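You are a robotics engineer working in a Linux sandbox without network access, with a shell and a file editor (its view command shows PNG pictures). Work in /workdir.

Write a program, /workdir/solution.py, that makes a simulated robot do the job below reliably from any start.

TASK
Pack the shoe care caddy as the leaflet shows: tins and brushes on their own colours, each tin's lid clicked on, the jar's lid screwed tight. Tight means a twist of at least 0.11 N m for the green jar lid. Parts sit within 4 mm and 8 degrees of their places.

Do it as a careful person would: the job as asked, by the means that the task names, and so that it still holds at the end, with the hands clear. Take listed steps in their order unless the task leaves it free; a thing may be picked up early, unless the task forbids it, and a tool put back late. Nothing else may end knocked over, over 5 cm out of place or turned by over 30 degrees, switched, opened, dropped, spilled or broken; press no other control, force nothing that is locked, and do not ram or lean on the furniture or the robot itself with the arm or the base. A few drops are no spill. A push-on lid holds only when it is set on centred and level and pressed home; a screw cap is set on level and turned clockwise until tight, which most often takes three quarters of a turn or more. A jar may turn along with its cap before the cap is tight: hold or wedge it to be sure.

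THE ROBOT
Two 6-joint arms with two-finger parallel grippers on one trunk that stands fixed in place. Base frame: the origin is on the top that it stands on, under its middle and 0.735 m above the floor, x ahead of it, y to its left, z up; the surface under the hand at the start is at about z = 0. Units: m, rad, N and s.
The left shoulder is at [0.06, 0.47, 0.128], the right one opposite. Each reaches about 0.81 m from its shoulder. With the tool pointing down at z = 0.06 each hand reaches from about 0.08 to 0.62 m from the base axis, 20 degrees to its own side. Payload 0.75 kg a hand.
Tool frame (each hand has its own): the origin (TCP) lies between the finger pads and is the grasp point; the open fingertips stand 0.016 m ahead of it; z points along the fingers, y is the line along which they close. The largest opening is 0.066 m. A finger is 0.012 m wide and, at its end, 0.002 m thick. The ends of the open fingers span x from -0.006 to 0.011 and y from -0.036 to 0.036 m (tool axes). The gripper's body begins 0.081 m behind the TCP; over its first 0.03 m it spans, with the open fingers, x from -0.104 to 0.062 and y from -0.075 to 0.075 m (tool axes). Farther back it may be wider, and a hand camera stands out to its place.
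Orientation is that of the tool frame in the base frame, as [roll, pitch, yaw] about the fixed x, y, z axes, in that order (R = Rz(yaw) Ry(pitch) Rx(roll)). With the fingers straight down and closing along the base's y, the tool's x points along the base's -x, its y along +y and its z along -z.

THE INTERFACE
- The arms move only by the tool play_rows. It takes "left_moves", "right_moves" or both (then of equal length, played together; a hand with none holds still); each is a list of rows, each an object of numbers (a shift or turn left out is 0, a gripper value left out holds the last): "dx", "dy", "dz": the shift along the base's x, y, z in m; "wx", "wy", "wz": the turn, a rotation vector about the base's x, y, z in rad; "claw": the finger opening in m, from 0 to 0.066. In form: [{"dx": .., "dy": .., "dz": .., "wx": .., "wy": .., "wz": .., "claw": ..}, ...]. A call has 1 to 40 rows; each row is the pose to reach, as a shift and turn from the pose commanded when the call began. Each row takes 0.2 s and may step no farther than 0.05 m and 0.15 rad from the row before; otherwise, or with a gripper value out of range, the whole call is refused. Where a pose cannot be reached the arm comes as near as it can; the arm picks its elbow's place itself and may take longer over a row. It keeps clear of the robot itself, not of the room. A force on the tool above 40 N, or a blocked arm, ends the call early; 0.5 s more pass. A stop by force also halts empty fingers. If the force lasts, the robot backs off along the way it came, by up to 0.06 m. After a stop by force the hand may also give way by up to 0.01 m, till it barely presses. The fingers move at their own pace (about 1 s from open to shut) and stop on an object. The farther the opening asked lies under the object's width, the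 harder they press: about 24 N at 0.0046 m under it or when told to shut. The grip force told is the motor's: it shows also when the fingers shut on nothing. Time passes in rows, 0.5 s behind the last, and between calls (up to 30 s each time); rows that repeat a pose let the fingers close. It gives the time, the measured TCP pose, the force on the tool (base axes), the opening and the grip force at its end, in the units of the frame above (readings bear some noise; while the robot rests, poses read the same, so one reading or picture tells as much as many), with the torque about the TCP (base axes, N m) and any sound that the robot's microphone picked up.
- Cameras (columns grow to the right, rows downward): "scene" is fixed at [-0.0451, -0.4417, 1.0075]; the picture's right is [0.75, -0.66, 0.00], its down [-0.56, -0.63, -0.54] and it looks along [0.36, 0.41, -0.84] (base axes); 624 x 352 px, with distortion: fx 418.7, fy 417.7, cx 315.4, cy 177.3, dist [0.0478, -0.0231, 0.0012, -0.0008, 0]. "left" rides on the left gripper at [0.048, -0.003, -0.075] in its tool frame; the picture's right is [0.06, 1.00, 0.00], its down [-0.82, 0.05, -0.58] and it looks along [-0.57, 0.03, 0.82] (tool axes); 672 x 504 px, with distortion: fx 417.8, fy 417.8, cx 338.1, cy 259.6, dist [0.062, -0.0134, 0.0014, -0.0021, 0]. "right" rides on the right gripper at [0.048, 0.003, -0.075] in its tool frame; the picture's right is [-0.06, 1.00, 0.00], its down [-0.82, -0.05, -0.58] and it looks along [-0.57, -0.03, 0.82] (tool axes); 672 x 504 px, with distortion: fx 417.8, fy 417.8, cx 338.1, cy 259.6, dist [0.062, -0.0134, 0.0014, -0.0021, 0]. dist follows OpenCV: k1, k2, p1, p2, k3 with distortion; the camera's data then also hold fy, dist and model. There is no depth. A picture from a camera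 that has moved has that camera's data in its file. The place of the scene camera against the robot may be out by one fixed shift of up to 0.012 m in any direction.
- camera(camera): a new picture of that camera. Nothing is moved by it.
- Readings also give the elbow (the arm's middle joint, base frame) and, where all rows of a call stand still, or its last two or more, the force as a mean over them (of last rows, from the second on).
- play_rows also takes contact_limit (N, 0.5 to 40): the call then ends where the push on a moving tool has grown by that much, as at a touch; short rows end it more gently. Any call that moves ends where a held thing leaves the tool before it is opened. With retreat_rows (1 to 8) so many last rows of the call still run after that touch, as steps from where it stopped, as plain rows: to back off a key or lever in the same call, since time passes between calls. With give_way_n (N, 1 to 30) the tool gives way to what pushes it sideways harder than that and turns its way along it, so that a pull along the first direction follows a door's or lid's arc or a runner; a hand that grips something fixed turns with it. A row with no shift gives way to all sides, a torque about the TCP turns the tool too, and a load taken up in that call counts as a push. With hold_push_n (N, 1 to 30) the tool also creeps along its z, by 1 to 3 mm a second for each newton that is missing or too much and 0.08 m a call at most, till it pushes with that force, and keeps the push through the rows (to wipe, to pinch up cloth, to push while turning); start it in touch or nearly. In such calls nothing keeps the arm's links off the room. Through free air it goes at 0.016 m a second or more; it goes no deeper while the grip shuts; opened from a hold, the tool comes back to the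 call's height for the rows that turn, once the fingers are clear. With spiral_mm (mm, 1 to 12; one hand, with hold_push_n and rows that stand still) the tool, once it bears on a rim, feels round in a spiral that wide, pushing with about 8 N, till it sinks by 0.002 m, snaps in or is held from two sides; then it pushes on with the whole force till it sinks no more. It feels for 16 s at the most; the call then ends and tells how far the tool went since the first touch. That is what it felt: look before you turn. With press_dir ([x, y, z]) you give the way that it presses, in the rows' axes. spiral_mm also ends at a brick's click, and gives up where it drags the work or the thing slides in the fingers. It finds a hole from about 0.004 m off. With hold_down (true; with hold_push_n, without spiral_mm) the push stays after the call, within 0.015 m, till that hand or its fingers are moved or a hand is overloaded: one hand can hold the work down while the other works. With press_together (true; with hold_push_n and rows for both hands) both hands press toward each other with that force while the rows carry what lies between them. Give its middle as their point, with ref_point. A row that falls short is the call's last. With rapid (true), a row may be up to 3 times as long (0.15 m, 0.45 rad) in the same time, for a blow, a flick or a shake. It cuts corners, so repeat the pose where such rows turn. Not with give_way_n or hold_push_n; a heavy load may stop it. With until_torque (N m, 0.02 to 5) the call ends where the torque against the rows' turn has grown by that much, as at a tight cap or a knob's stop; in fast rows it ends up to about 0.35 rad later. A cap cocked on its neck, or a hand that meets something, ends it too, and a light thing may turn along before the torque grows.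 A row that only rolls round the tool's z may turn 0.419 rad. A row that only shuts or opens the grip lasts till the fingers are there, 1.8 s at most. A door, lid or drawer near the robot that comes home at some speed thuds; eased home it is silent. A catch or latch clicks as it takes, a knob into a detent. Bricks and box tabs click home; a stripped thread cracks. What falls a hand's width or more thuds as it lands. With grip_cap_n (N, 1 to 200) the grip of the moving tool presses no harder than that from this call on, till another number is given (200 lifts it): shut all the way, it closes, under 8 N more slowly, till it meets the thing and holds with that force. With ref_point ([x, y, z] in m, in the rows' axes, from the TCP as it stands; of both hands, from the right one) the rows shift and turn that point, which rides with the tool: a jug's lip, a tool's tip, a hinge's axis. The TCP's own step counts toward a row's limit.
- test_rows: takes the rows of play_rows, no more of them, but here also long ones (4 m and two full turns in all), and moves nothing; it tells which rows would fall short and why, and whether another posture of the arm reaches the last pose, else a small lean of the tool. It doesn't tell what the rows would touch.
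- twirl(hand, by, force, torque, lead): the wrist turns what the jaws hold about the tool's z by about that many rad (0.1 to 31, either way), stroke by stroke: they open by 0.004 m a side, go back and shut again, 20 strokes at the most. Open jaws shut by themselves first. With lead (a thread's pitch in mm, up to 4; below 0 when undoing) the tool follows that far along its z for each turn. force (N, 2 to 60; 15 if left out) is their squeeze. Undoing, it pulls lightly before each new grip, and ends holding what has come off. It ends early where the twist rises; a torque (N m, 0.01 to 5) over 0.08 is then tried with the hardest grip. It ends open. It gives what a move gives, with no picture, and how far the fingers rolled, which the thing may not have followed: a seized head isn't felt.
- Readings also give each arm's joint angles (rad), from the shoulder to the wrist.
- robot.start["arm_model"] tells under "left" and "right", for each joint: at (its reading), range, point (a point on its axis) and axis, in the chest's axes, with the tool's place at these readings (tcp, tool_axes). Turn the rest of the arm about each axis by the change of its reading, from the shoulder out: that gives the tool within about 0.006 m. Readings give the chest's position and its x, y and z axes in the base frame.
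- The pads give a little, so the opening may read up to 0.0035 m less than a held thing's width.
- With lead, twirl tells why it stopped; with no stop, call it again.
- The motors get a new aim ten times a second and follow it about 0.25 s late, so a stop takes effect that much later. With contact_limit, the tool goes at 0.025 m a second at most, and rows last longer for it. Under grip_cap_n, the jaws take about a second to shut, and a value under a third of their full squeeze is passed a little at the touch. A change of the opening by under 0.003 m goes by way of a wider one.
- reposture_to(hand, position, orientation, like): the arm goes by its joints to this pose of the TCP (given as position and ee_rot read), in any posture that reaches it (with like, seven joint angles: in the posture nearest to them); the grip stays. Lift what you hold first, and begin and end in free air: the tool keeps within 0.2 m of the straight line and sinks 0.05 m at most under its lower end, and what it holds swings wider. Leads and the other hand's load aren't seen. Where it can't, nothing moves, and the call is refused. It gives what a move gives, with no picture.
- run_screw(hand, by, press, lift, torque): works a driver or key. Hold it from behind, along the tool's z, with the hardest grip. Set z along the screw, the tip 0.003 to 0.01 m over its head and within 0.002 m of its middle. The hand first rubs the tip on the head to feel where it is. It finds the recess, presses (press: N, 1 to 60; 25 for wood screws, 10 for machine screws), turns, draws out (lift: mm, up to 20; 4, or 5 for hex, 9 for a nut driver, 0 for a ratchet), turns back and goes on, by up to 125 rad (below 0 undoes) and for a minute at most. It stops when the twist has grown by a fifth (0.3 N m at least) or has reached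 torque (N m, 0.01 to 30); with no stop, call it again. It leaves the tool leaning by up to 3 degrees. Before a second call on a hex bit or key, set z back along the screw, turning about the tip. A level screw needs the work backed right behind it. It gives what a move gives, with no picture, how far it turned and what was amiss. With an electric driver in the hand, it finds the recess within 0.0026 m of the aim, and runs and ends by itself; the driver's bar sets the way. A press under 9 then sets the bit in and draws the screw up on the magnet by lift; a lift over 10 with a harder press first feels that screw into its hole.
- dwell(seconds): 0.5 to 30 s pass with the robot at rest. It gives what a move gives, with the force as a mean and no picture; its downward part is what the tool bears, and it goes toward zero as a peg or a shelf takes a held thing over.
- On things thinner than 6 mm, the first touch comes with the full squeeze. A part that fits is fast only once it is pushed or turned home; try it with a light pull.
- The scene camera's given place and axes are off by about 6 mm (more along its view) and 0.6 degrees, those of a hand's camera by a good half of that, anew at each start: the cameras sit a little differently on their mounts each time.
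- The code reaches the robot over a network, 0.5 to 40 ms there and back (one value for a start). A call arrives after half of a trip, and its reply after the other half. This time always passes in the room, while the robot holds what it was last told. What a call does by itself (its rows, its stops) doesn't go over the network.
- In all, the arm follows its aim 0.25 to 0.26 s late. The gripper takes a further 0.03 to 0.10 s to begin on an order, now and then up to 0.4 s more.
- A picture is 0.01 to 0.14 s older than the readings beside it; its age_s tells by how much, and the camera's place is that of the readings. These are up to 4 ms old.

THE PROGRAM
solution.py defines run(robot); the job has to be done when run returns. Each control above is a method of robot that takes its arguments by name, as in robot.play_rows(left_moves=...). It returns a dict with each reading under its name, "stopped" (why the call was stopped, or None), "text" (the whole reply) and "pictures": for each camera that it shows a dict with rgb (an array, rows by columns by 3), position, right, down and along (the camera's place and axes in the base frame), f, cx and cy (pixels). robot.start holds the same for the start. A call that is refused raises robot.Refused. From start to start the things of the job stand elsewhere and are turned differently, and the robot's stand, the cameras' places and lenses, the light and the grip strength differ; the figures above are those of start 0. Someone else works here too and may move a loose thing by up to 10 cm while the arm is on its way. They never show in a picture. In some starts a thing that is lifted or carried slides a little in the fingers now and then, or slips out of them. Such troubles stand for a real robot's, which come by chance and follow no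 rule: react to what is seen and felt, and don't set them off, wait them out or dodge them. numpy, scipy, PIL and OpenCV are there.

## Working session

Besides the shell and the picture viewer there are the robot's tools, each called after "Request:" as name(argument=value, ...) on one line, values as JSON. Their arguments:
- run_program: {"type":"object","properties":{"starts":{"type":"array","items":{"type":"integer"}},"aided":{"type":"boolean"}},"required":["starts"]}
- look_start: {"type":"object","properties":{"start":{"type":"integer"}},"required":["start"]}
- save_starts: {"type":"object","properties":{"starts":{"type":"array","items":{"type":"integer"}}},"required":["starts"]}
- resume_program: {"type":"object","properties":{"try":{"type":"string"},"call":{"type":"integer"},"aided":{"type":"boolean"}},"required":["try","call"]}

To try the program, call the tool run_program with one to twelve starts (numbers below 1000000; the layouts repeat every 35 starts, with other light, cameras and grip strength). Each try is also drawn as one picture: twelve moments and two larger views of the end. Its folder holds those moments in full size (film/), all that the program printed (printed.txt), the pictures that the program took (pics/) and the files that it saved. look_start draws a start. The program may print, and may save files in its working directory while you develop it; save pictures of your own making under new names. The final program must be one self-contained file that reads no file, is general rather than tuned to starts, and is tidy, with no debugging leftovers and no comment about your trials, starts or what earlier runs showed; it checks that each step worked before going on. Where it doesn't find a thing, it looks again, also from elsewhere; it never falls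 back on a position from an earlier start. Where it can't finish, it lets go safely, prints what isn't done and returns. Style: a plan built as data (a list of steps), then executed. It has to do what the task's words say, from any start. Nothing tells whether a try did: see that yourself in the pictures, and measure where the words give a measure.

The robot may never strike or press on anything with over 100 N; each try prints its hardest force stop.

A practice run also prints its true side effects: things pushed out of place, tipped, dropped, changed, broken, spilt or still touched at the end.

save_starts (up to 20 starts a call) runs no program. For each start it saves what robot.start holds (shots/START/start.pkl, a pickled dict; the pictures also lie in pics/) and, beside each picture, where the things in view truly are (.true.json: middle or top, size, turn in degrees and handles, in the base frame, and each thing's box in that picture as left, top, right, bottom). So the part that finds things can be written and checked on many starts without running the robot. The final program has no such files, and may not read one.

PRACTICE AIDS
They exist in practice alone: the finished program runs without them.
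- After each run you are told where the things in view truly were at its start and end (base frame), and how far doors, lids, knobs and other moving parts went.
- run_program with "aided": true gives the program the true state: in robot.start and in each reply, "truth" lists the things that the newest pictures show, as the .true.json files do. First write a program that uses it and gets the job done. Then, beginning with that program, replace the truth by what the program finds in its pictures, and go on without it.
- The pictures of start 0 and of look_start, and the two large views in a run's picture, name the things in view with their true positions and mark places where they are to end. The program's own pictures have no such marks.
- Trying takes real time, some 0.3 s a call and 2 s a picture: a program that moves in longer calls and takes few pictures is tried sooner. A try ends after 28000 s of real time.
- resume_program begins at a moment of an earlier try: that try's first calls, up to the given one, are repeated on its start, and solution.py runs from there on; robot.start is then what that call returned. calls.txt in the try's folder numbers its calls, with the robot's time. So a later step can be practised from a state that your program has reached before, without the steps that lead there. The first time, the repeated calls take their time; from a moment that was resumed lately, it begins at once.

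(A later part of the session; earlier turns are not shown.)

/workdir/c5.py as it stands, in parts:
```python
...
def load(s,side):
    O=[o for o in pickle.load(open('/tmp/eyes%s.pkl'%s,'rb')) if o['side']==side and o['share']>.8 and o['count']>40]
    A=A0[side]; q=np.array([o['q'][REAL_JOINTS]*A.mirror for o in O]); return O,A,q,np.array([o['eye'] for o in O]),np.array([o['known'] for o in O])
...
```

View /workdir/v/ends.png

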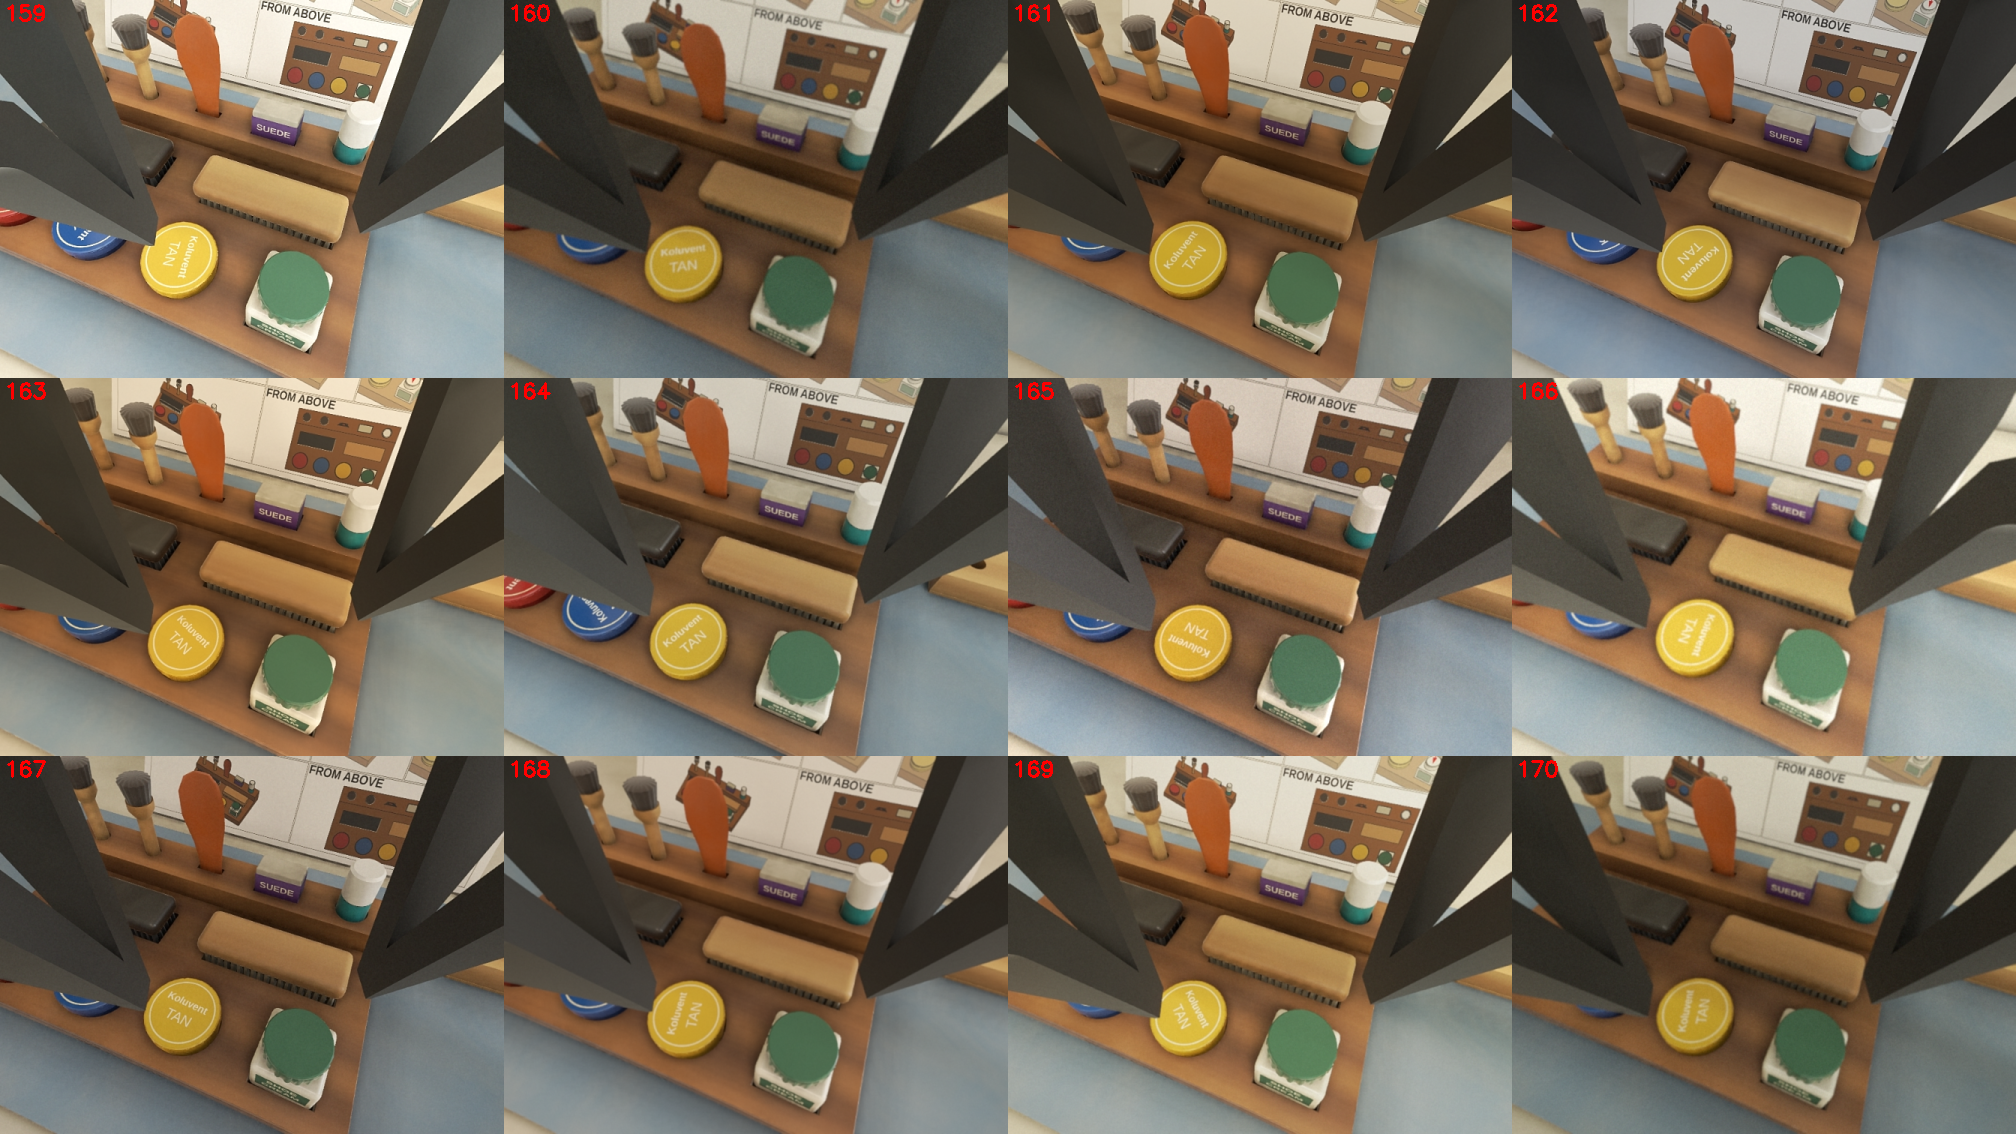

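View /workdir/v/s166.png

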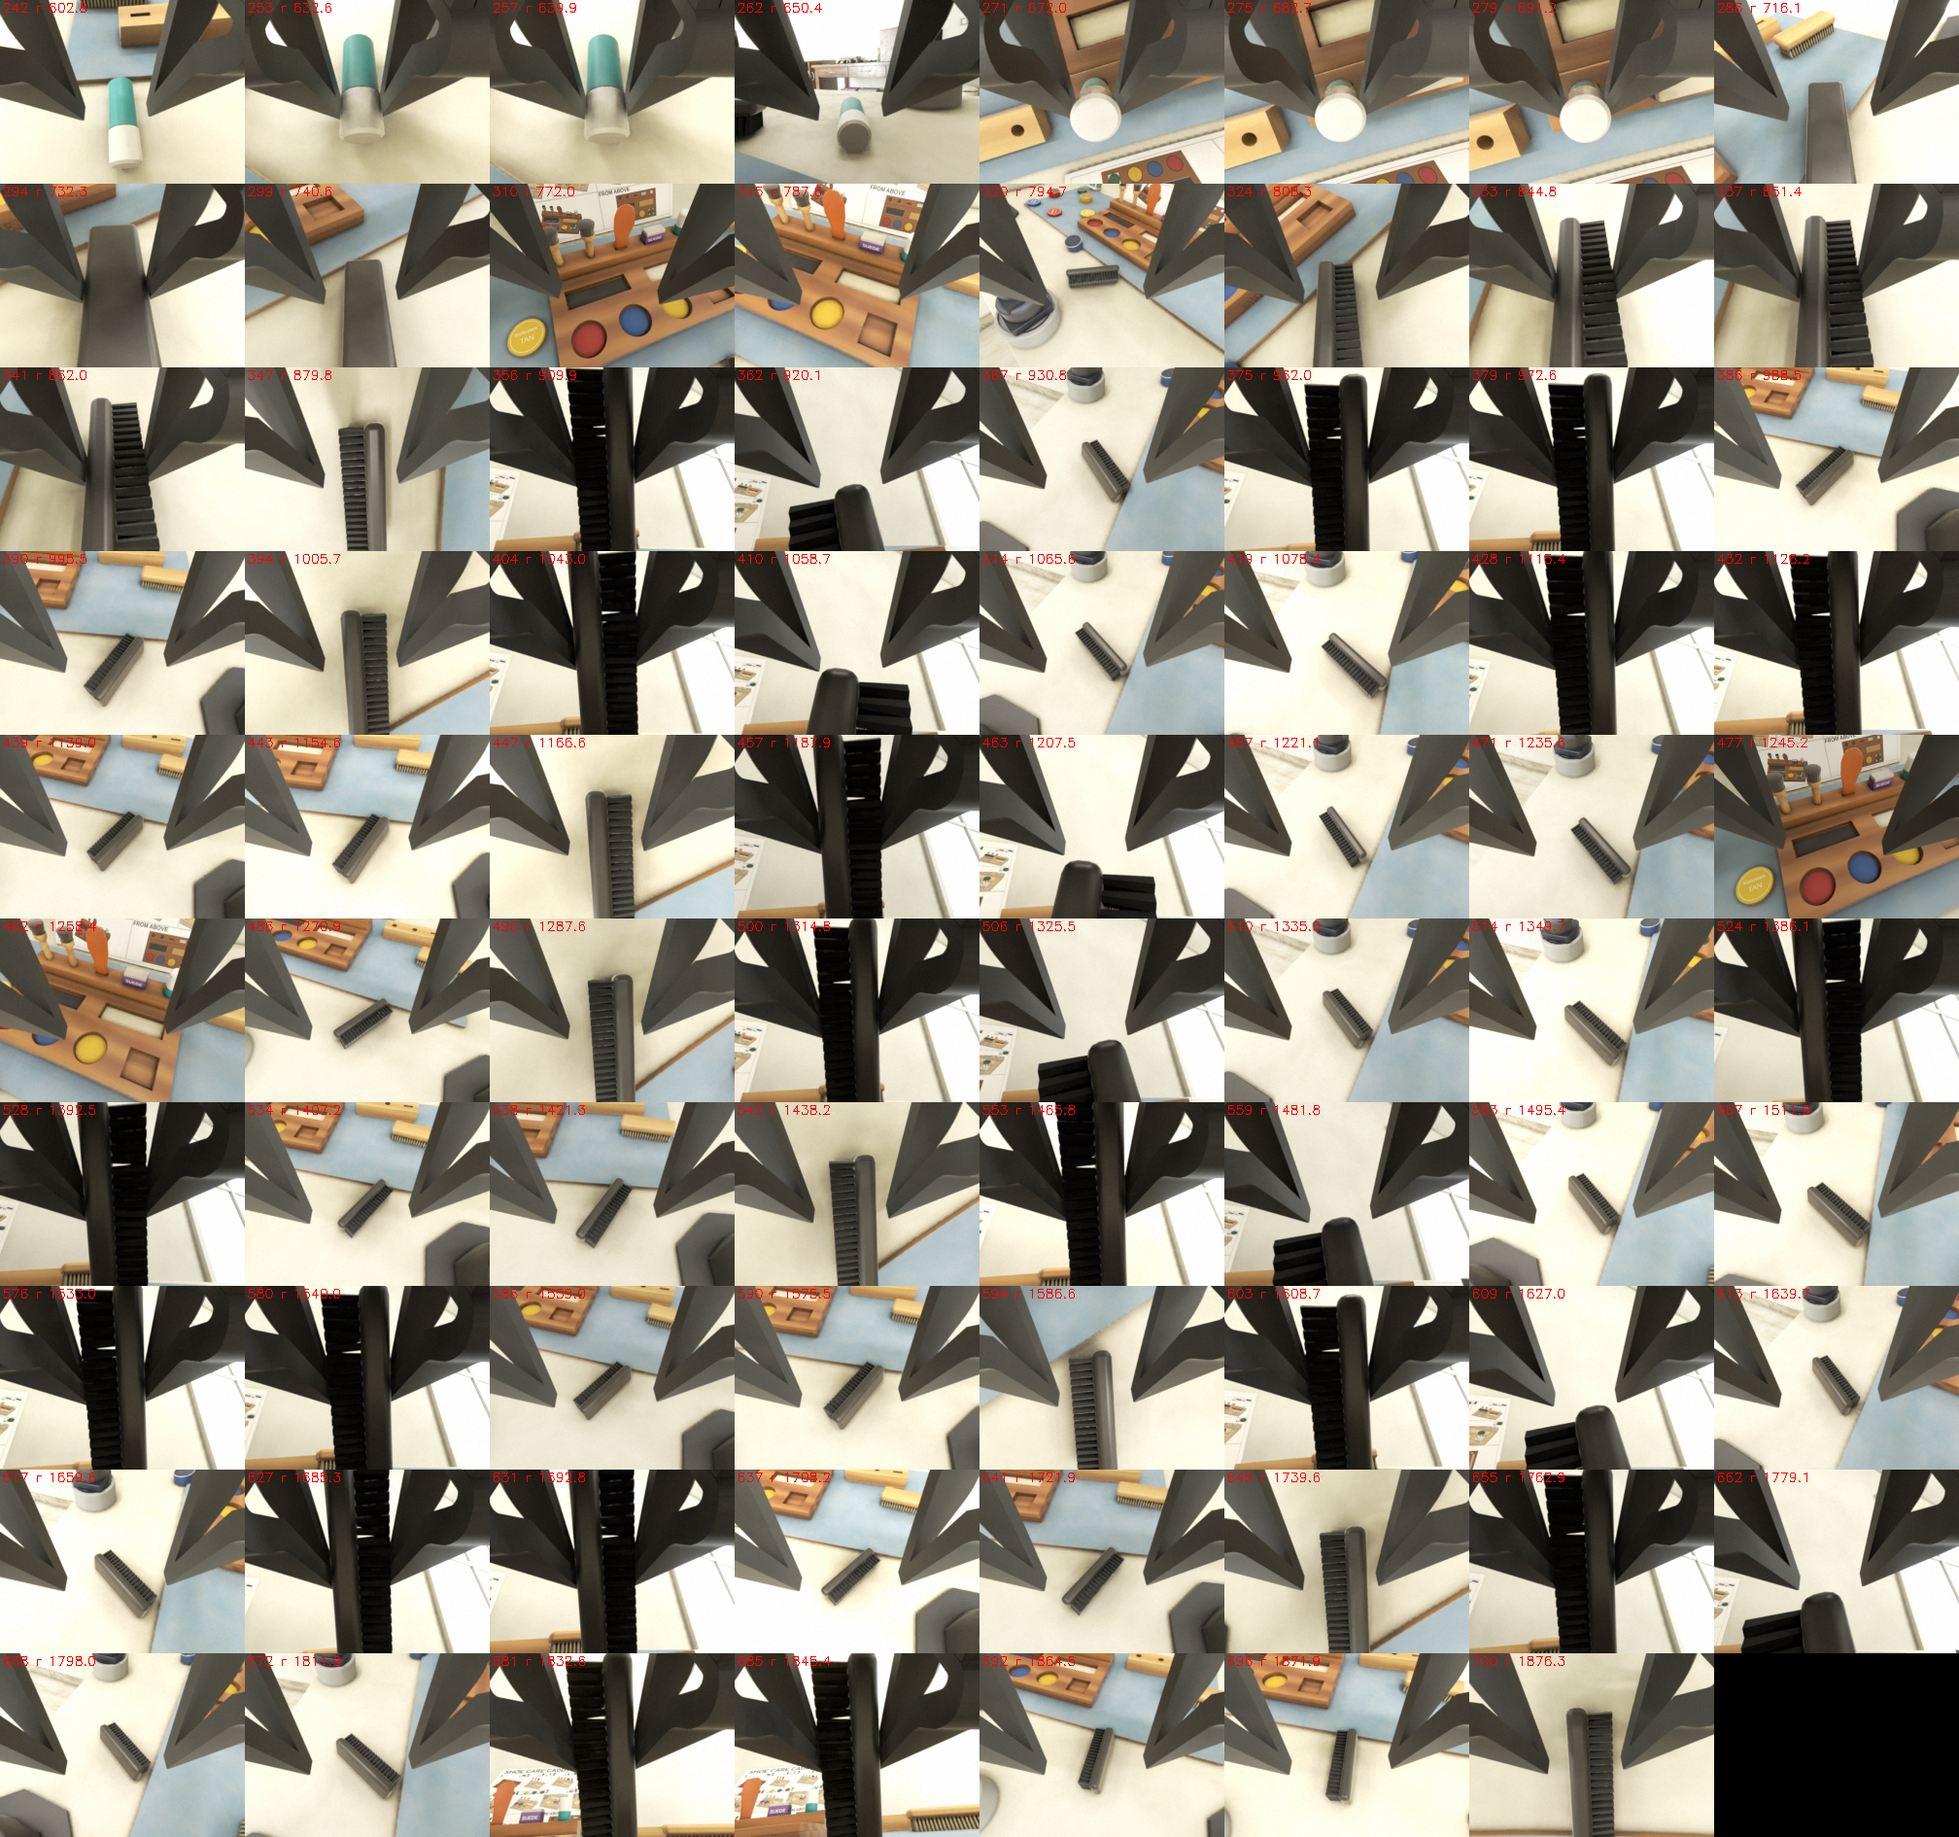

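```bash
cd /workdir && python3 - <<'E'
import json,glob,os,cv2,numpy as np
np.set_printoptions(precision=2,suppress=True)
d='runs/039_start166/pics/'
fs=sorted((int(os.path.basename(f).split('_')[0]),f) for f in glob.glob(d+'*_[lr]*.png'))
ims=[]
for n,f in fs:
    if 355<=n<=364 or 679<=n<=690 or 700<=n<=760:
        j=json.load(open(f[:-3]+'json')); print(n,{k:np.array(v) for k,v in j.items() if k in('position','right','down','along')})
        im=cv2.imread(f)[::-1,::-1]; im=(255*(im/255.)**.6).astype(np.uint8); im=cv2.resize(im,(336,252)); cv2.putText(im,str(n),(4,20),0,.7,(0,0,255),2); ims.append(im)
while len(ims)%6: ims.append(0*ims[0])
cv2.imwrite('v/a.png',np.vstack([np.hstack(ims[i:i+6]) for i in range(0,len(ims),6)]))
E
cat pl.py | head -60; cat fake.py | head -50; ls runs | grep -E "03[56]"; grep -nE "LEG|TROUBLE" runs/035*/notes.txt | head -20 | cut -c1-200
```

```text
356 {'position': array([ 0.08, -0.18,  0.03]), 'right': array([0.56, 0.83, 0.03]), 'down': array([-0.39,  0.23,  0.89]), 'along': array([ 0.73, -0.51,  0.45])}
358 {'position': array([ 0.09, -0.18,  0.02]), 'right': array([0.56, 0.83, 0.03]), 'down': array([-0.39,  0.23,  0.89]), 'along': array([ 0.73, -0.51,  0.45])}
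362 {'position': array([ 0.05, -0.15,  0.02]), 'right': array([0.55, 0.83, 0.03]), 'down': array([-0.4 ,  0.23,  0.89]), 'along': array([ 0.73, -0.5 ,  0.46])}
364 {'position': array([ 0.03, -0.24,  0.28]), 'right': array([-0.26,  0.97,  0.  ]), 'down': array([0.85, 0.23, 0.47]), 'along': array([ 0.46,  0.13, -0.88])}
681 {'position': array([ 0.07, -0.19,  0.04]), 'right': array([0.06, 1.  , 0.02]), 'down': array([-0.45,  0.01,  0.89]), 'along': array([ 0.89, -0.06,  0.45])}
683 {'position': array([ 0.07, -0.18,  0.03]), 'right': array([0.04, 1.  , 0.04]), 'down': array([-0.46, -0.01,  0.89]), 'along': array([ 0.88, -0.06,  0.46])}
685 {'position': array([ 0.07, -0.18,  0.02]), 'right': array([0.06, 1.  , 0.06]), 'down': array([-0.46, -0.02,  0.89]), 'along': array([ 0.88, -0.08,  0.46])}
690 {'position': array([ 0.03, -0.18,  0.02]), 'right': array([0.05, 1.  , 0.05]), 'down': array([-0.47, -0.02,  0.88]), 'along': array([ 0.88, -0.06,  0.47])}
700 {'position': array([ 0.09, -0.19,  0.14]), 'right': array([-0., -1.,  0.]), 'down': array([-0.99,  0.  , -0.13]), 'along': array([ 0.13, -0.  , -0.99])}
707 {'position': array([ 0.07, -0.18,  0.05]), 'right': array([0.08, 1.  , 0.04]), 'down': array([-0.45,  0.  ,  0.89]), 'along': array([ 0.89, -0.09,  0.45])}
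709 {'position': array([ 0.07, -0.18,  0.03]), 'right': array([0.06, 1.  , 0.04]), 'down': array([-0.46, -0.  ,  0.89]), 'along': array([ 0.89, -0.07,  0.46])}
711 {'position': array([ 0.07, -0.18,  0.03]), 'right': array([0.06, 1.  , 0.04]), 'down': array([-0.46, -0.01,  0.89]), 'along': array([ 0.89, -0.07,  0.45])}
715 {'position': array([ 0.03, -0.18,  0.02]), 'right': array([0.06, 1.  , 0.04]), 'down': array([-0.46, -0.01,  0.89]), 'along': array([ 0.88, -0.07,  0.46])}
717 {'position': array([ 0.03, -0.21,  0.27]), 'right': array([-0.31,  0.95,  0.  ]), 'down': array([0.83, 0.27, 0.48]), 'along': array([ 0.46,  0.15, -0.88])}
719 {'position': array([ 0.21, -0.29,  0.27]), 'right': array([-0.87, -0.49,  0.05]), 'down': array([-0.38,  0.74,  0.56]), 'along': array([-0.31,  0.47, -0.83])}
722 {'position': array([ 0.19, -0.21,  0.16]), 'right': array([-0.12, -0.98, -0.14]), 'down': array([-0.79,  0.01,  0.62]), 'along': array([-0.61,  0.19, -0.77])}
730 {'position': array([ 0.09, -0.14,  0.1 ]), 'right': array([ 0.24,  0.35, -0.91]), 'down': array([ 0.97, -0.02,  0.25]), 'along': array([ 0.07, -0.94, -0.34])}
732 {'position': array([ 0.09, -0.14,  0.08]), 'right': array([ 0.27,  0.39, -0.88]), 'down': array([ 0.96, -0.02,  0.29]), 'along': array([ 0.09, -0.92, -0.38])}
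734 {'position': array([ 0.09, -0.14,  0.08]), 'right': array([ 0.27,  0.4 , -0.88]), 'down': array([ 0.96, -0.03,  0.29]), 'along': array([ 0.09, -0.92, -0.39])}
738 {'position': array([ 0.11, -0.11,  0.09]), 'right': array([ 0.27,  0.4 , -0.88]), 'down': array([ 0.96, -0.02,  0.28]), 'along': array([ 0.09, -0.92, -0.39])}
740 {'position': array([-0.02, -0.29,  0.28]), 'right': array([-0.49,  0.87,  0.03]), 'down': array([0.77, 0.41, 0.48]), 'along': array([ 0.41,  0.25, -0.88])}
742 {'position': array([ 0.17, -0.33,  0.27]), 'right': array([-0.78, -0.62,  0.04]), 'down': array([-0.5 ,  0.66,  0.56]), 'along': array([-0.38,  0.42, -0.83])}
744 {'position': array([ 0.06, -0.21,  0.16]), 'right': array([ 0.56,  0.83, -0.04]), 'down': array([ 0.7 , -0.45,  0.55]), 'along': array([ 0.44, -0.34, -0.83])}
751 {'position': array([0.11, 0.  , 0.13]), 'right': array([ 0.91,  0.42, -0.04]), 'down': array([ 0.37, -0.74,  0.57]), 'along': array([ 0.21, -0.53, -0.82])}
753 {'position': array([ 0.12, -0.  ,  0.12]), 'right': array([ 0.9 ,  0.43, -0.03]), 'down': array([ 0.37, -0.74,  0.56]), 'along': array([ 0.22, -0.52, -0.83])}
755 {'position': array([0.12, 0.  , 0.12]), 'right': array([ 0.9 ,  0.43, -0.03]), 'down': array([ 0.37, -0.74,  0.55]), 'along': array([ 0.21, -0.51, -0.83])}
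758 {'position': array([0.12, 0.  , 0.16]), 'right': array([ 0.9 ,  0.44, -0.03]), 'down': array([ 0.38, -0.75,  0.55]), 'along': array([ 0.22, -0.5 , -0.84])}
from data import *
import time,lib
lib.note=lambda *a:None
P=pickle.load(open('poses.pkl','rb'))
ORDER=['first dauber','second dauber','horn','eraser','stick','black brush','beige brush','red tin','blue tin','yellow tin','red lid','blue lid','yellow lid','jar','jar lid']
for s in map(int,sys.argv[1:]):
    C=load(s,Handler); by={t.name:t for t in C.things}; txt=''; legs=0
    for A in C.arms: setq(A,A.rest)
    for n,F in P[s]:
        th=by[n] if by[n].frame is None else by['second dauber']; th.frame=F
    for n in ORDER:
        th=by[n]; txt+=' '
        for k in range(4):
            th.frame=squared(th.kind,th.frame); p=C.first_leg(th)
            if p is None: txt+='NONE'; break
            A,w,T,stop,c=p; G=th.entry if stop is None else stop; legs+=1
            txt+=('%.1f'%c if k==0 else '')+A.side[0]
            A.grip=inverse(T)@th.frame; A.held=th; A.width=w; th.frame=None; A.reply=dict(A.reply,**{A.side+'_opening':w})
            setq(A,A.solve(shifted(T,LIFT*Z))); depth=th.depth*(stop is None)
            (c2,),(T2,)=C.leaving(A,G[None],depth); q=A.solve(shifted(T2,(depth+.02)*Z))
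            if not np.isfinite(c2): txt+='!'
            elif not np.isfinite(q).all() or C.route(A,q,C.hand(A)) is None: txt+='?'
            A.held=None; th.frame=G; setq(A,A.rest); A.reply[A.side+'_opening']=WIDE
            if stop is None: break
        th.frame=th.home; th.packed=True
    print('%2d'%s,legs,txt,flush=True)
import pickle,numpy as np,sys,cv2
import solution as S
class Fake:
    Refused=Exception
    def __init__(s,k): s.start=pickle.load(open(f'/workdir/shots/{k}/start.pkl','rb'))
    def camera(s,camera): return dict(pictures={camera:s.start['pictures'][camera]})
def follow(self,path,**kw):
    q=np.zeros(7); q[S.REAL_JOINTS]=np.atleast_2d(path)[-1]*self.mirror; self.reply=dict(self.reply,**{self.side+'_joint angles':q})
S.Arm.follow=follow
class V: info=(0,0,np.zeros(6)); eye=None
S.Cell.look=lambda s,a:V
import os; os.chdir('/tmp'); S.run(Fake(int(sys.argv[1])))
035_start140
036_start145
19: 288   686 LEG beige brush left 9.64 from [-191.7  -11.7   20. ] z [  -0.1    0.1 -100. ] to [-248.   100.    15.7]
29: 310   751 LEG beige brush left 0.88 from [-246.4  108.1    0.2] z [  0.4 -25.8 -96.6] to home
62: 347   822 TROUBLE out of reach
81: 371   864 LEG beige brush right 0.69 from [-226.2  -81.4    0. ] z [  -0.    0. -100.] to home
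```

View /workdir/runs/039_start166/film/06_949s.png

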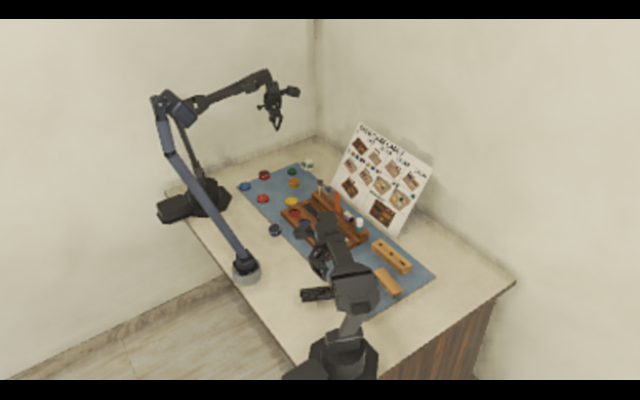

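```bash
cd /workdir && cat src/e_vision.py | grep -v "^ *note(" | cut -c1-150
```

```text
# ---------------------------------------------------------------- pictures

SWELL = 0.5


def spread(shift, turn):
    """Covariance of a pose that is in doubt by these amounts."""
    return np.diag(np.r_[np.broadcast_to(shift, 3), np.broadcast_to(turn, 3)] ** 2.0)


def picture_pose(picture):
    axes = np.array([picture['right'], picture['down'], picture['along']]).T
    return pose(picture['position'], spin(unspin(axes)))


class View:
    """A picture without lens distortion, the pose of its camera and the pixels that the hand leaves free."""

    def __init__(self, picture, eye):
        self.focus = np.array([picture['f'], picture.get('fy', picture['f'])])
        self.centre = np.array([picture['cx'], picture['cy']])
        self.size = np.array(picture['rgb'].shape[1::-1])
        lens = np.vstack([np.c_[np.diag(self.focus), self.centre], Z])
        maps = cv2.initUndistortRectifyMap(lens, np.array(picture.get('dist', [0] * 5), float), None, lens,
                                           tuple(self.size), cv2.CV_32FC1)
        self.rgb = cv2.remap(picture['rgb'], *maps, cv2.INTER_CUBIC, borderMode=cv2.BORDER_REPLICATE)
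        self.free = np.all([(part > 3) & (part < end - 4) for part, end in zip(maps, self.size)], 0)
        self.eye = eye

    def silhouette(self, points):
        return cv2.convexHull(np.rint(np.clip(self.project(points)[0], -9000, 9000)).astype(np.int32))

    def block(self, bodies):
        """Takes convex bodies, given by their corners, out of the free pixels."""
        mask = np.zeros(self.free.shape, np.uint8)
        for corners in bodies:
            cv2.fillConvexPoly(mask, self.silhouette(corners), 1)
        self.free &= cv2.dilate(mask, np.ones((15, 15), np.uint8)) == 0

    def first_gain(self):
        """The factors that make the lighter pixels look like the table."""
        pixels = self.rgb[self.free][::7].astype(float)
        low, high = np.percentile(pixels.sum(1), [82, 95])
        return 0.96 * np.array(PAINTS['table'][0]) / np.median(pixels[(pixels.sum(1) >= low) & (pixels.sum(1) <= high)], 0)

    def read_colours(self, gain):
        """Sorts the pixels, four at a time, by colour; until told better, bare table is expected everywhere."""
        self.colours = cv2.resize(self.rgb, None, fx=0.5, fy=0.5, interpolation=cv2.INTER_AREA)
        self.cells, self.usable = colour_cells(self.colours * np.float32(gain)), self.free[::2, ::2]
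        self.ground = LOG_GROUNDS[0][self.cells]
        self.depth = np.full(self.cells.shape, np.inf, np.float32)

    def layer(self, shape, frame):
        """The paint and the depth that a shape would show in each colour cell."""
        paints, depths = np.zeros(self.cells.shape, int), np.full(self.cells.shape, np.inf, np.float32)
        for part in shape.parts:
            pixels, depth = self.project(carry(frame, part.corners))
            low, high = (pixels.min(0), pixels.max(0) + 2) if depth.min() > 5 * MM else (0 * self.size, self.size)
            (left, top), (right, bottom) = (np.clip([low, high], 0, self.size) / 2).astype(int)
            if depth.max() < 0.02 or left == right or top == bottom:
                continue
            box, normals = np.s_[top:bottom, left:right], part.planes[:, :3] @ axes_of(frame).T
            heights = part.planes[:, 3] + normals @ (at(self.eye) - at(frame))
            rays = self.rays(2 * np.mgrid[left:right, top:bottom].T + 0.5).reshape(-1, 3)
            rates = np.float32(normals / -heights[:, None]) @ np.float32(rays.T)
            enter, leave = rates[heights > 0].min(0, initial=1e3), rates[heights < 0].max(0, initial=1e-3)
            hits = np.where(enter > leave, 1 / np.maximum(enter, 1e-3), np.inf).reshape(bottom - top, -1)
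            paints[box][hits < depths[box]] = part.paint
            depths[box] = np.minimum(depths[box], hits)
        return paints, depths

    def expect(self, shape, frame):
        """Enters a shape into what the picture is expected to show."""
        paints, depths = self.layer(shape, frame)
        front = depths < self.depth
        self.depth[front], self.ground[front] = depths[front], LOG_GROUNDS[paints[front], self.cells[front]]
        return paints, front

    def furnish(self, bodies, searching):
        """Enters the furniture. In a search, the table may also have any colour that is common on it, as from a sheen."""
        table = np.zeros(self.cells.shape, bool)
        for shape, frame in bodies:
            table[self.expect(shape, frame)[1]] = shape is TABLE
        if searching:
            common = colour_chances(self.cells[table & self.usable], self.usable.sum())
            self.ground[table] = np.log(np.exp(self.ground[table]) + 0.7 * common[self.cells[table]])

    def project(self, points):
        local = (points - at(self.eye)) @ axes_of(self.eye)
        return local[..., :2] / np.maximum(local[..., 2:], 5 * MM) * self.focus + self.centre, local[..., 2]

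    def rays(self, pixels):
        flat = (pixels - self.centre) / self.focus
        return np.concatenate([flat, np.ones_like(flat[..., :1])], -1) @ axes_of(self.eye).T

    def shows(self, points):
        pixels, depth = self.project(points)
        cells = np.clip(np.rint(pixels), 0, self.size - 1).astype(int)
        inside = ((pixels > 3) & (pixels < self.size - 4)).all(-1) & (depth > 0.02)
        return inside & self.free[cells[..., 1], cells[..., 0]]

    def contour(self, shape, frame, others=()):
        """Visible edge points of a shape: places, pixels, normals in the picture, pixel lengths, signs of outward."""
        rows = shape.outline(carry(inverse(frame), at(self.eye)[None])[0])
        points = carry(frame, rows[:, :3])
        keep = self.shows(points)
        for other, place in others:
            back = inverse(place)
            keep[keep] = ~other.hides(carry(back, points[keep]), carry(back, at(self.eye)[None])[0], 0.3 * MM)
        points, rows = points[keep], rows[keep]
        pixels = self.project(points)[0]
        step, out = (self.project(points + way @ axes_of(frame).T * 1e-4)[0] - pixels
                     for way in (rows[:, 3:6], rows[:, 6:9] + rows[:, 9:12]))
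        normals = unit(step[:, ::-1] * [1, -1])
        return points, pixels, normals, size(step) * rows[:, 12] / 1e-4, rows[:, 13] * np.sign((normals * out).sum(1))

    def nearest_edges(self, pixels, normals, reach):
        """How far along its normal each pixel finds an edge; nan where there is none."""
        steps = np.arange(-reach - 1.5, reach + 1.6, 0.5)
        spots = (pixels[:, None] + normals[:, None] * steps[:, None]).astype(np.float32)
        profile = sum(cv2.remap(self.rgb, spots + side * np.float32(normals[:, None, ::-1] * [1, -1]), None,
                                cv2.INTER_LINEAR).astype(np.float32) for side in (-1, 0, 1)) / 3
        profile = cv2.GaussianBlur(profile, (7, 1), 1.2)
        slope, steps = size(profile[:, 4:] - profile[:, :-4]) / 2, steps[3:-3]
        before, here, after = slope[:, :-2], slope[:, 1:-1], slope[:, 2:]
        peaks = (here > before) & (here >= after) & (here > 3)
        merit = peaks * np.minimum(here, 14) * np.exp(-1.6 * (steps / reach) ** 2)
        pick = np.arange(len(pixels)), merit.argmax(1)
        fine = 0.25 * (before - after)[pick] / np.minimum((before - 2 * here + after)[pick], -1e-6)
        return np.where(merit[pick] > 0, steps[pick[1]] + fine, np.nan)

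    def slopes(self, points, normals, pivot):
        """How many pixels edge points move along their normals under a twist about the pivot."""
        local = (points - at(self.eye)) @ axes_of(self.eye)
        flat = normals * self.focus / local[:, 2:]
        push = np.c_[flat, -(flat * local[:, :2]).sum(1) / local[:, 2]] @ axes_of(self.eye).T
        return np.c_[push, np.cross(points - pivot, push)]


def turned(frame, twist, pivot):
    return shifted(pose(axes=spin(twist[..., 3:])) @ shifted(frame, -pivot), pivot + twist[..., :3])


def fit_edges(views, shape, frame, doubt, others=(), pivot=None, reaches=(5, 3, 2, 2)):
    """Moves a shape until its edges lie on those of the pictures, as far as doubt allows.

    Light on its rims may make a thing look a little fatter or slimmer; that is fitted as a seventh unknown.
    Returns the pose, what the pictures alone know of it (an information matrix), the share of edges found and their length.
    """
    pivot = carry(frame, shape.middle[None])[0] if pivot is None else pivot
    prior, total, known = block_diag(np.linalg.inv(doubt), SWELL ** -2), np.zeros(7), np.zeros((7, 7))
    share = length = 0.0
    for reach in reaches:
        rows = []
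        for view in views:
            points, pixels, normals, lengths, outward = view.contour(shape, turned(frame, total[:6], pivot), others)
            if len(points) > 7:
                rows.append(np.c_[view.nearest_edges(pixels, normals, reach) - total[6] * outward, lengths,
                                  view.slopes(points, normals, pivot + total[:3]), outward])
        if not rows:
            break
        rows, step = np.vstack(rows), np.zeros(7)
        found, gaps, lengths, slopes = np.isfinite(rows[:, 0]), np.nan_to_num(rows[:, 0]), rows[:, 1], rows[:, 2:]
        for scale in reach * np.array([0.6, 0.3, 0.2]):
            weights = found * np.minimum(lengths / 8, 1) / (scale ** 2 + (gaps - slopes @ step) ** 2)
            known = slopes.T @ (slopes * weights[:, None]) / 3
            step = np.linalg.solve(known + prior, slopes.T @ (weights * gaps) / 3 - prior @ total)
        total = total + step
        length = lengths @ (found & (np.abs(gaps - slopes @ step) < 1))
        share = length / lengths.sum()
    return turned(frame, total[:6], pivot), known[:6, :6], share, length


# ---------------------------------------------------------------- colours

CELLS = (14, 32, 32)


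def colour_cells(rgb):
    """Index of each colour in a table over lightness and two hues."""
    logs = np.log(np.minimum(rgb, 260) + np.float32(12))
    hues = np.arcsinh((logs[..., ::2] - logs[..., 1:2]) / 0.15) * 5.5 + 16
    light = np.clip((logs.mean(-1) - 2.9) * 5, 0, 13).astype(np.int32)
    hues = np.clip(hues, 0, 31).astype(np.int32)
    return (light * 32 + hues[..., 0]) * 32 + hues[..., 1]


def colour_chances(cells, total):
    counts = np.bincount(cells.ravel(), minlength=np.prod(CELLS)).reshape(CELLS)
    return gaussian_filter(counts / total, 0.6, mode='nearest').ravel().astype(np.float32)


def paint_chances(colour, light, shade, gloss, tint, count=40000):
    """How a paint may look, in light and shadow and with white glints on it."""
    dice = np.random.default_rng(0)
    dim = dice.normal(0, light, (count, 1)) - shade * dice.exponential(1, (count, 1)) ** 1.5
    lit = (colour * np.exp(dim + dice.normal(0, tint, (count, 3)))) ** 2.2
    glint = gloss * dice.exponential(1, (count, 1)) ** 3 * np.array(GLINT) ** 2.2
    return colour_chances(colour_cells(np.abs((lit + glint) ** (1 / 2.2) + dice.normal(0, 1.5, (count, 3)))), count)


CHANCES = np.array([paint_chances(*paint) for paint in PAINTS.values()])
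LOG_CHANCES = np.log(CHANCES + 0.03 * CHANCES[0] + 1e-5)
PALE = np.isin(list(PAINTS), ('white', 'grey'))  # paints that look much like the table
TELLING = np.where(PALE, 0.2, 1.0)
WORST_ODDS = np.where(PALE[:, None] & (CHANCES > 1e-3), -0.3, -2).astype(np.float32)
LOG_GROUNDS = np.log(CHANCES + 0.05 * CHANCES[0] + 0.3 * CHANCES[3:].mean(0) + 1e-5)
LOG_GROUNDS[0] = LOG_GROUNDS[[list(PAINTS).index(name) for name in ('any', 'table', 'white', 'black', 'soot')]].max(0)


def paint_odds(paints, cells, ground):
    """How much better paints explain colours than what else is expected there."""
    return np.clip(LOG_CHANCES[paints, cells] - ground, WORST_ODDS[paints, cells], 3)


def colour_match(view, shape, frames, count=160):
    """For each pose: by how much the cells it covers favour the shape over what else is expected, and their number."""
    pick = slice(0, None, len(shape.skin) // count + 1)
    local = (inverse(view.eye) @ frames).astype(np.float32)
    x, y, z = np.tensordot(local[:, :3], np.float32(np.c_[shape.skin[pick], np.ones(len(shape.skin))[pick]].T), 1) \
        .swapaxes(0, 1)
    depth = np.maximum(z, 0.01)
    facing = at(inverse(local)) @ shape.normals[pick].T - (shape.skin * shape.normals)[pick].sum(1)
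    column, row = ((side / depth * np.float32(view.focus[i] / 2) + np.float32(view.centre[i] / 2 + 0.25))
                   .clip(0, view.size[i] // 2 - 1).astype(np.int32) for i, side in enumerate((x, y)))
    index = row * view.cells.shape[1] + column
    odds = paint_odds(shape.paints[pick], view.cells.take(index), view.ground.take(index))
    shown = view.usable.take(index) & (depth < view.depth.take(index) + 6 * MM) & (facing > 0)
    areas = shown * facing / depth ** 3 * (TELLING[shape.paints[pick]] * pick.step
                                           * (0.75 * shape.spacing * view.focus[0]) ** 2)
    return np.array([(odds * areas).sum(1), areas.sum(1)])


def colour_odds(view, shape, frame):
    """Like colour_match for one pose, but exact."""
    paints, depths = view.layer(shape, frame)
    front = (depths < view.depth) & view.usable
    weights = TELLING[paints[front]]
    return np.array([paint_odds(paints[front], view.cells[front], view.ground[front]) @ weights, weights.sum()])


def contrast(view, grid):
    """How patterned a flat patch looks, given as a grid of points 1 mm apart; None if too little of it shows."""
    points = grid.reshape(-1, 3)
    (pixels, depth), shown = view.project(points), view.shows(points)
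    column, row = (pixels[shown] / 2).astype(int).T
    shown[shown] = depth[shown] < view.depth[row, column] + 3 * MM
    if shown.mean() < 0.5:
        return None
    grey = cv2.GaussianBlur(cv2.cvtColor(view.rgb, cv2.COLOR_RGB2GRAY).astype(np.float32), (0, 0), max(0.5, 0.17 / depth.mean()))
    light = np.log(cv2.remap(grey, np.float32(pixels).reshape(len(grid), -1, 2), None, cv2.INTER_LINEAR) + 25)
    return np.percentile(np.abs(light - cv2.GaussianBlur(light, (0, 0), 2.5)).ravel()[shown], 75)


def pattern_merit(views, shape, frame):
    """Above 0 if a thing's pattern shows on the face where it should; below 0 if the thing seems to be the wrong way up."""
    length, width, patterned = shape.pattern
    for side in np.sign(frame[2, 2]) * np.array([1, -1]):
        grid = carry(frame, np.mgrid[-length:length + 1, -width:width + 1, :1].T[0] * MM + (side > 0) * shape.high[2] * Z)
        values = [contrast(view, grid) for view in views if unit(at(view.eye) - grid.mean((0, 1))) @ frame[:3, 2] * side > 0.6]
        values = [value for value in values if value is not None]
        if values and not 0.02 < np.median(values) < 0.03:
            busy = np.median(values) >= 0.03
            return 0.2 * busy if busy == (side == patterned) else -0.5
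    return 0.0


def climb(merit, frame, doubt, pivot, rounds=8, count=300):
    """The pose of most merit within the doubt: draws poses, and narrows down on the best ones."""
    dice, mean, cloud = np.random.default_rng(0), np.zeros(6), doubt
    prior, best = np.linalg.inv(doubt), (-np.inf, frame)
    for _ in range(rounds):
        twists = np.vstack([mean, mean + dice.normal(size=(count, 6)) @ np.linalg.cholesky(cloud).T])
        frames = turned(frame, twists, pivot)
        merits = np.where(((twists @ prior) * twists).sum(1) < 30, merit(frames), -np.inf)
        order = np.argsort(-merits)[:count // 10]
        best = max(best, (merits[order[0]], frames[order[0]]), key=lambda entry: entry[0])
        steps = twists[order] - mean
        mean, cloud = mean + steps.mean(0), 0.8 * steps.T @ steps / len(steps) + 0.15 * cloud
    return best
```

```bash
cd /workdir && cat data.py | head -50; cat runs/039_start166/pics/364_right.json | head -c 900
```

```text
import pickle,cv2,numpy as np,sys,json
import lib
from lib import *
np.set_printoptions(linewidth=200,suppress=True,precision=1)
STARTS=[0,1,2,3,5,6,8,9,12,21,27,29]
TN={'first dauber':'dauber brush','second dauber':'dauber brush','horn':'pocket horn','eraser':'suede eraser','stick':'proofing stick','black brush':'black travel brush','beige brush':'beige travel brush','jar':'shoe cream jar','jar lid':'green jar lid','block':'drying block'}
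for c in('red','blue','yellow'): TN[c+' tin']=c+' wax tin'; TN[c+' lid']=c+' wax lid'
def setq(A,q):
    z=np.zeros(7); z[REAL_JOINTS]=q*A.mirror; A.reply=dict(A.reply,**{A.side+'_joint angles':z})
def pic(d,c):
    p=dict(d['pictures'][c]); p['rgb']=cv2.imdecode(np.frombuffer(p['png'],np.uint8),1)[...,::-1].copy(); return p
def load(s,cls=Cell):
    D=f'runs/011_start{s}/'; log=pickle.load(open(D+'log.pkl','rb')); sv=pickle.load(open(D+'survey.pkl','rb'))
    class R: start=dict(log[0],pictures={c:pic(log[0],c) for c in log[0]['pictures']})
    C=cls(R()); C.views=[]; by={A.side:A for A in C.arms}
    for A,e in zip(C.arms,sv['errors']): A.model.errors=e
    for v in sv['views']:
        A=by[v['side']]; exp=A.model.expect(v['q'])[0]; V=View(pic(log[v['i']],A.side),v['eye'] if v['share']>.75 else exp); V.side=A.side; V.miss=twist_between(exp,V.eye); V.share=v['share']; V.q,V.oq=v['q'],v['oq']
        T=V.eye@inverse(A.model.mount); V.block([carry(T,(c+Y*.033)*[1,k,1]) for c in FINGER for k in(1,-1)]); A.gain=v['gain']; V.read_colours(A.gain); C.views.append(V)
    for A in C.arms:
        px=[[],[],[]]; vs=[V for V in C.views if V.side==A.side]
        for V in vs:
            lab=np.zeros(V.cells.shape,int)
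            for S in (TABLE,LEAFLET,CADDY):
                p,f=V.expect(S,np.eye(4)); lab[f]=p[f]
            for k in range(3): px[k].append(V.colours[(lab==k+1)&V.usable&(V.depth<.55)][::7])
        A.gain=np.exp(np.mean([np.log(np.array(c)/np.median(np.vstack(p),0)) for c,p in zip([(205,197,175),(130,139,138),(148,100,62)],px)],0))
        for V in vs: V.read_colours(A.gain)
    L,R=C.arms; off=(L.shoulder-L.model.base+R.shoulder-R.model.base)/2
    C.off=np.array([min((.358,.308),key=lambda x:abs(x-off[0])),min((.042,-.008),key=lambda x:abs(x-off[1])),0]); T={}
    for d in log:
        for t in d.get('truth') or []: T[t['name'],tuple(t['centre'])]=dict(t,c=np.array(t['centre'])-C.off)
    C.truth=list(T.values()); C.bodies=C.furniture
    return C
{"position": [0.0326, -0.2436, 0.2788], "right": [-0.2603, 0.9655, 0.003], "down": [0.8515, 0.2282, 0.4721], "along": [0.4551, 0.1253, -0.8815], "f": 417.8, "cx": 338.1, "cy": 259.6, "fy": 417.8, "dist": [0.062, -0.0134, 0.0014, -0.0021, 0], "model": "radial", "age_s": 0.033}
```

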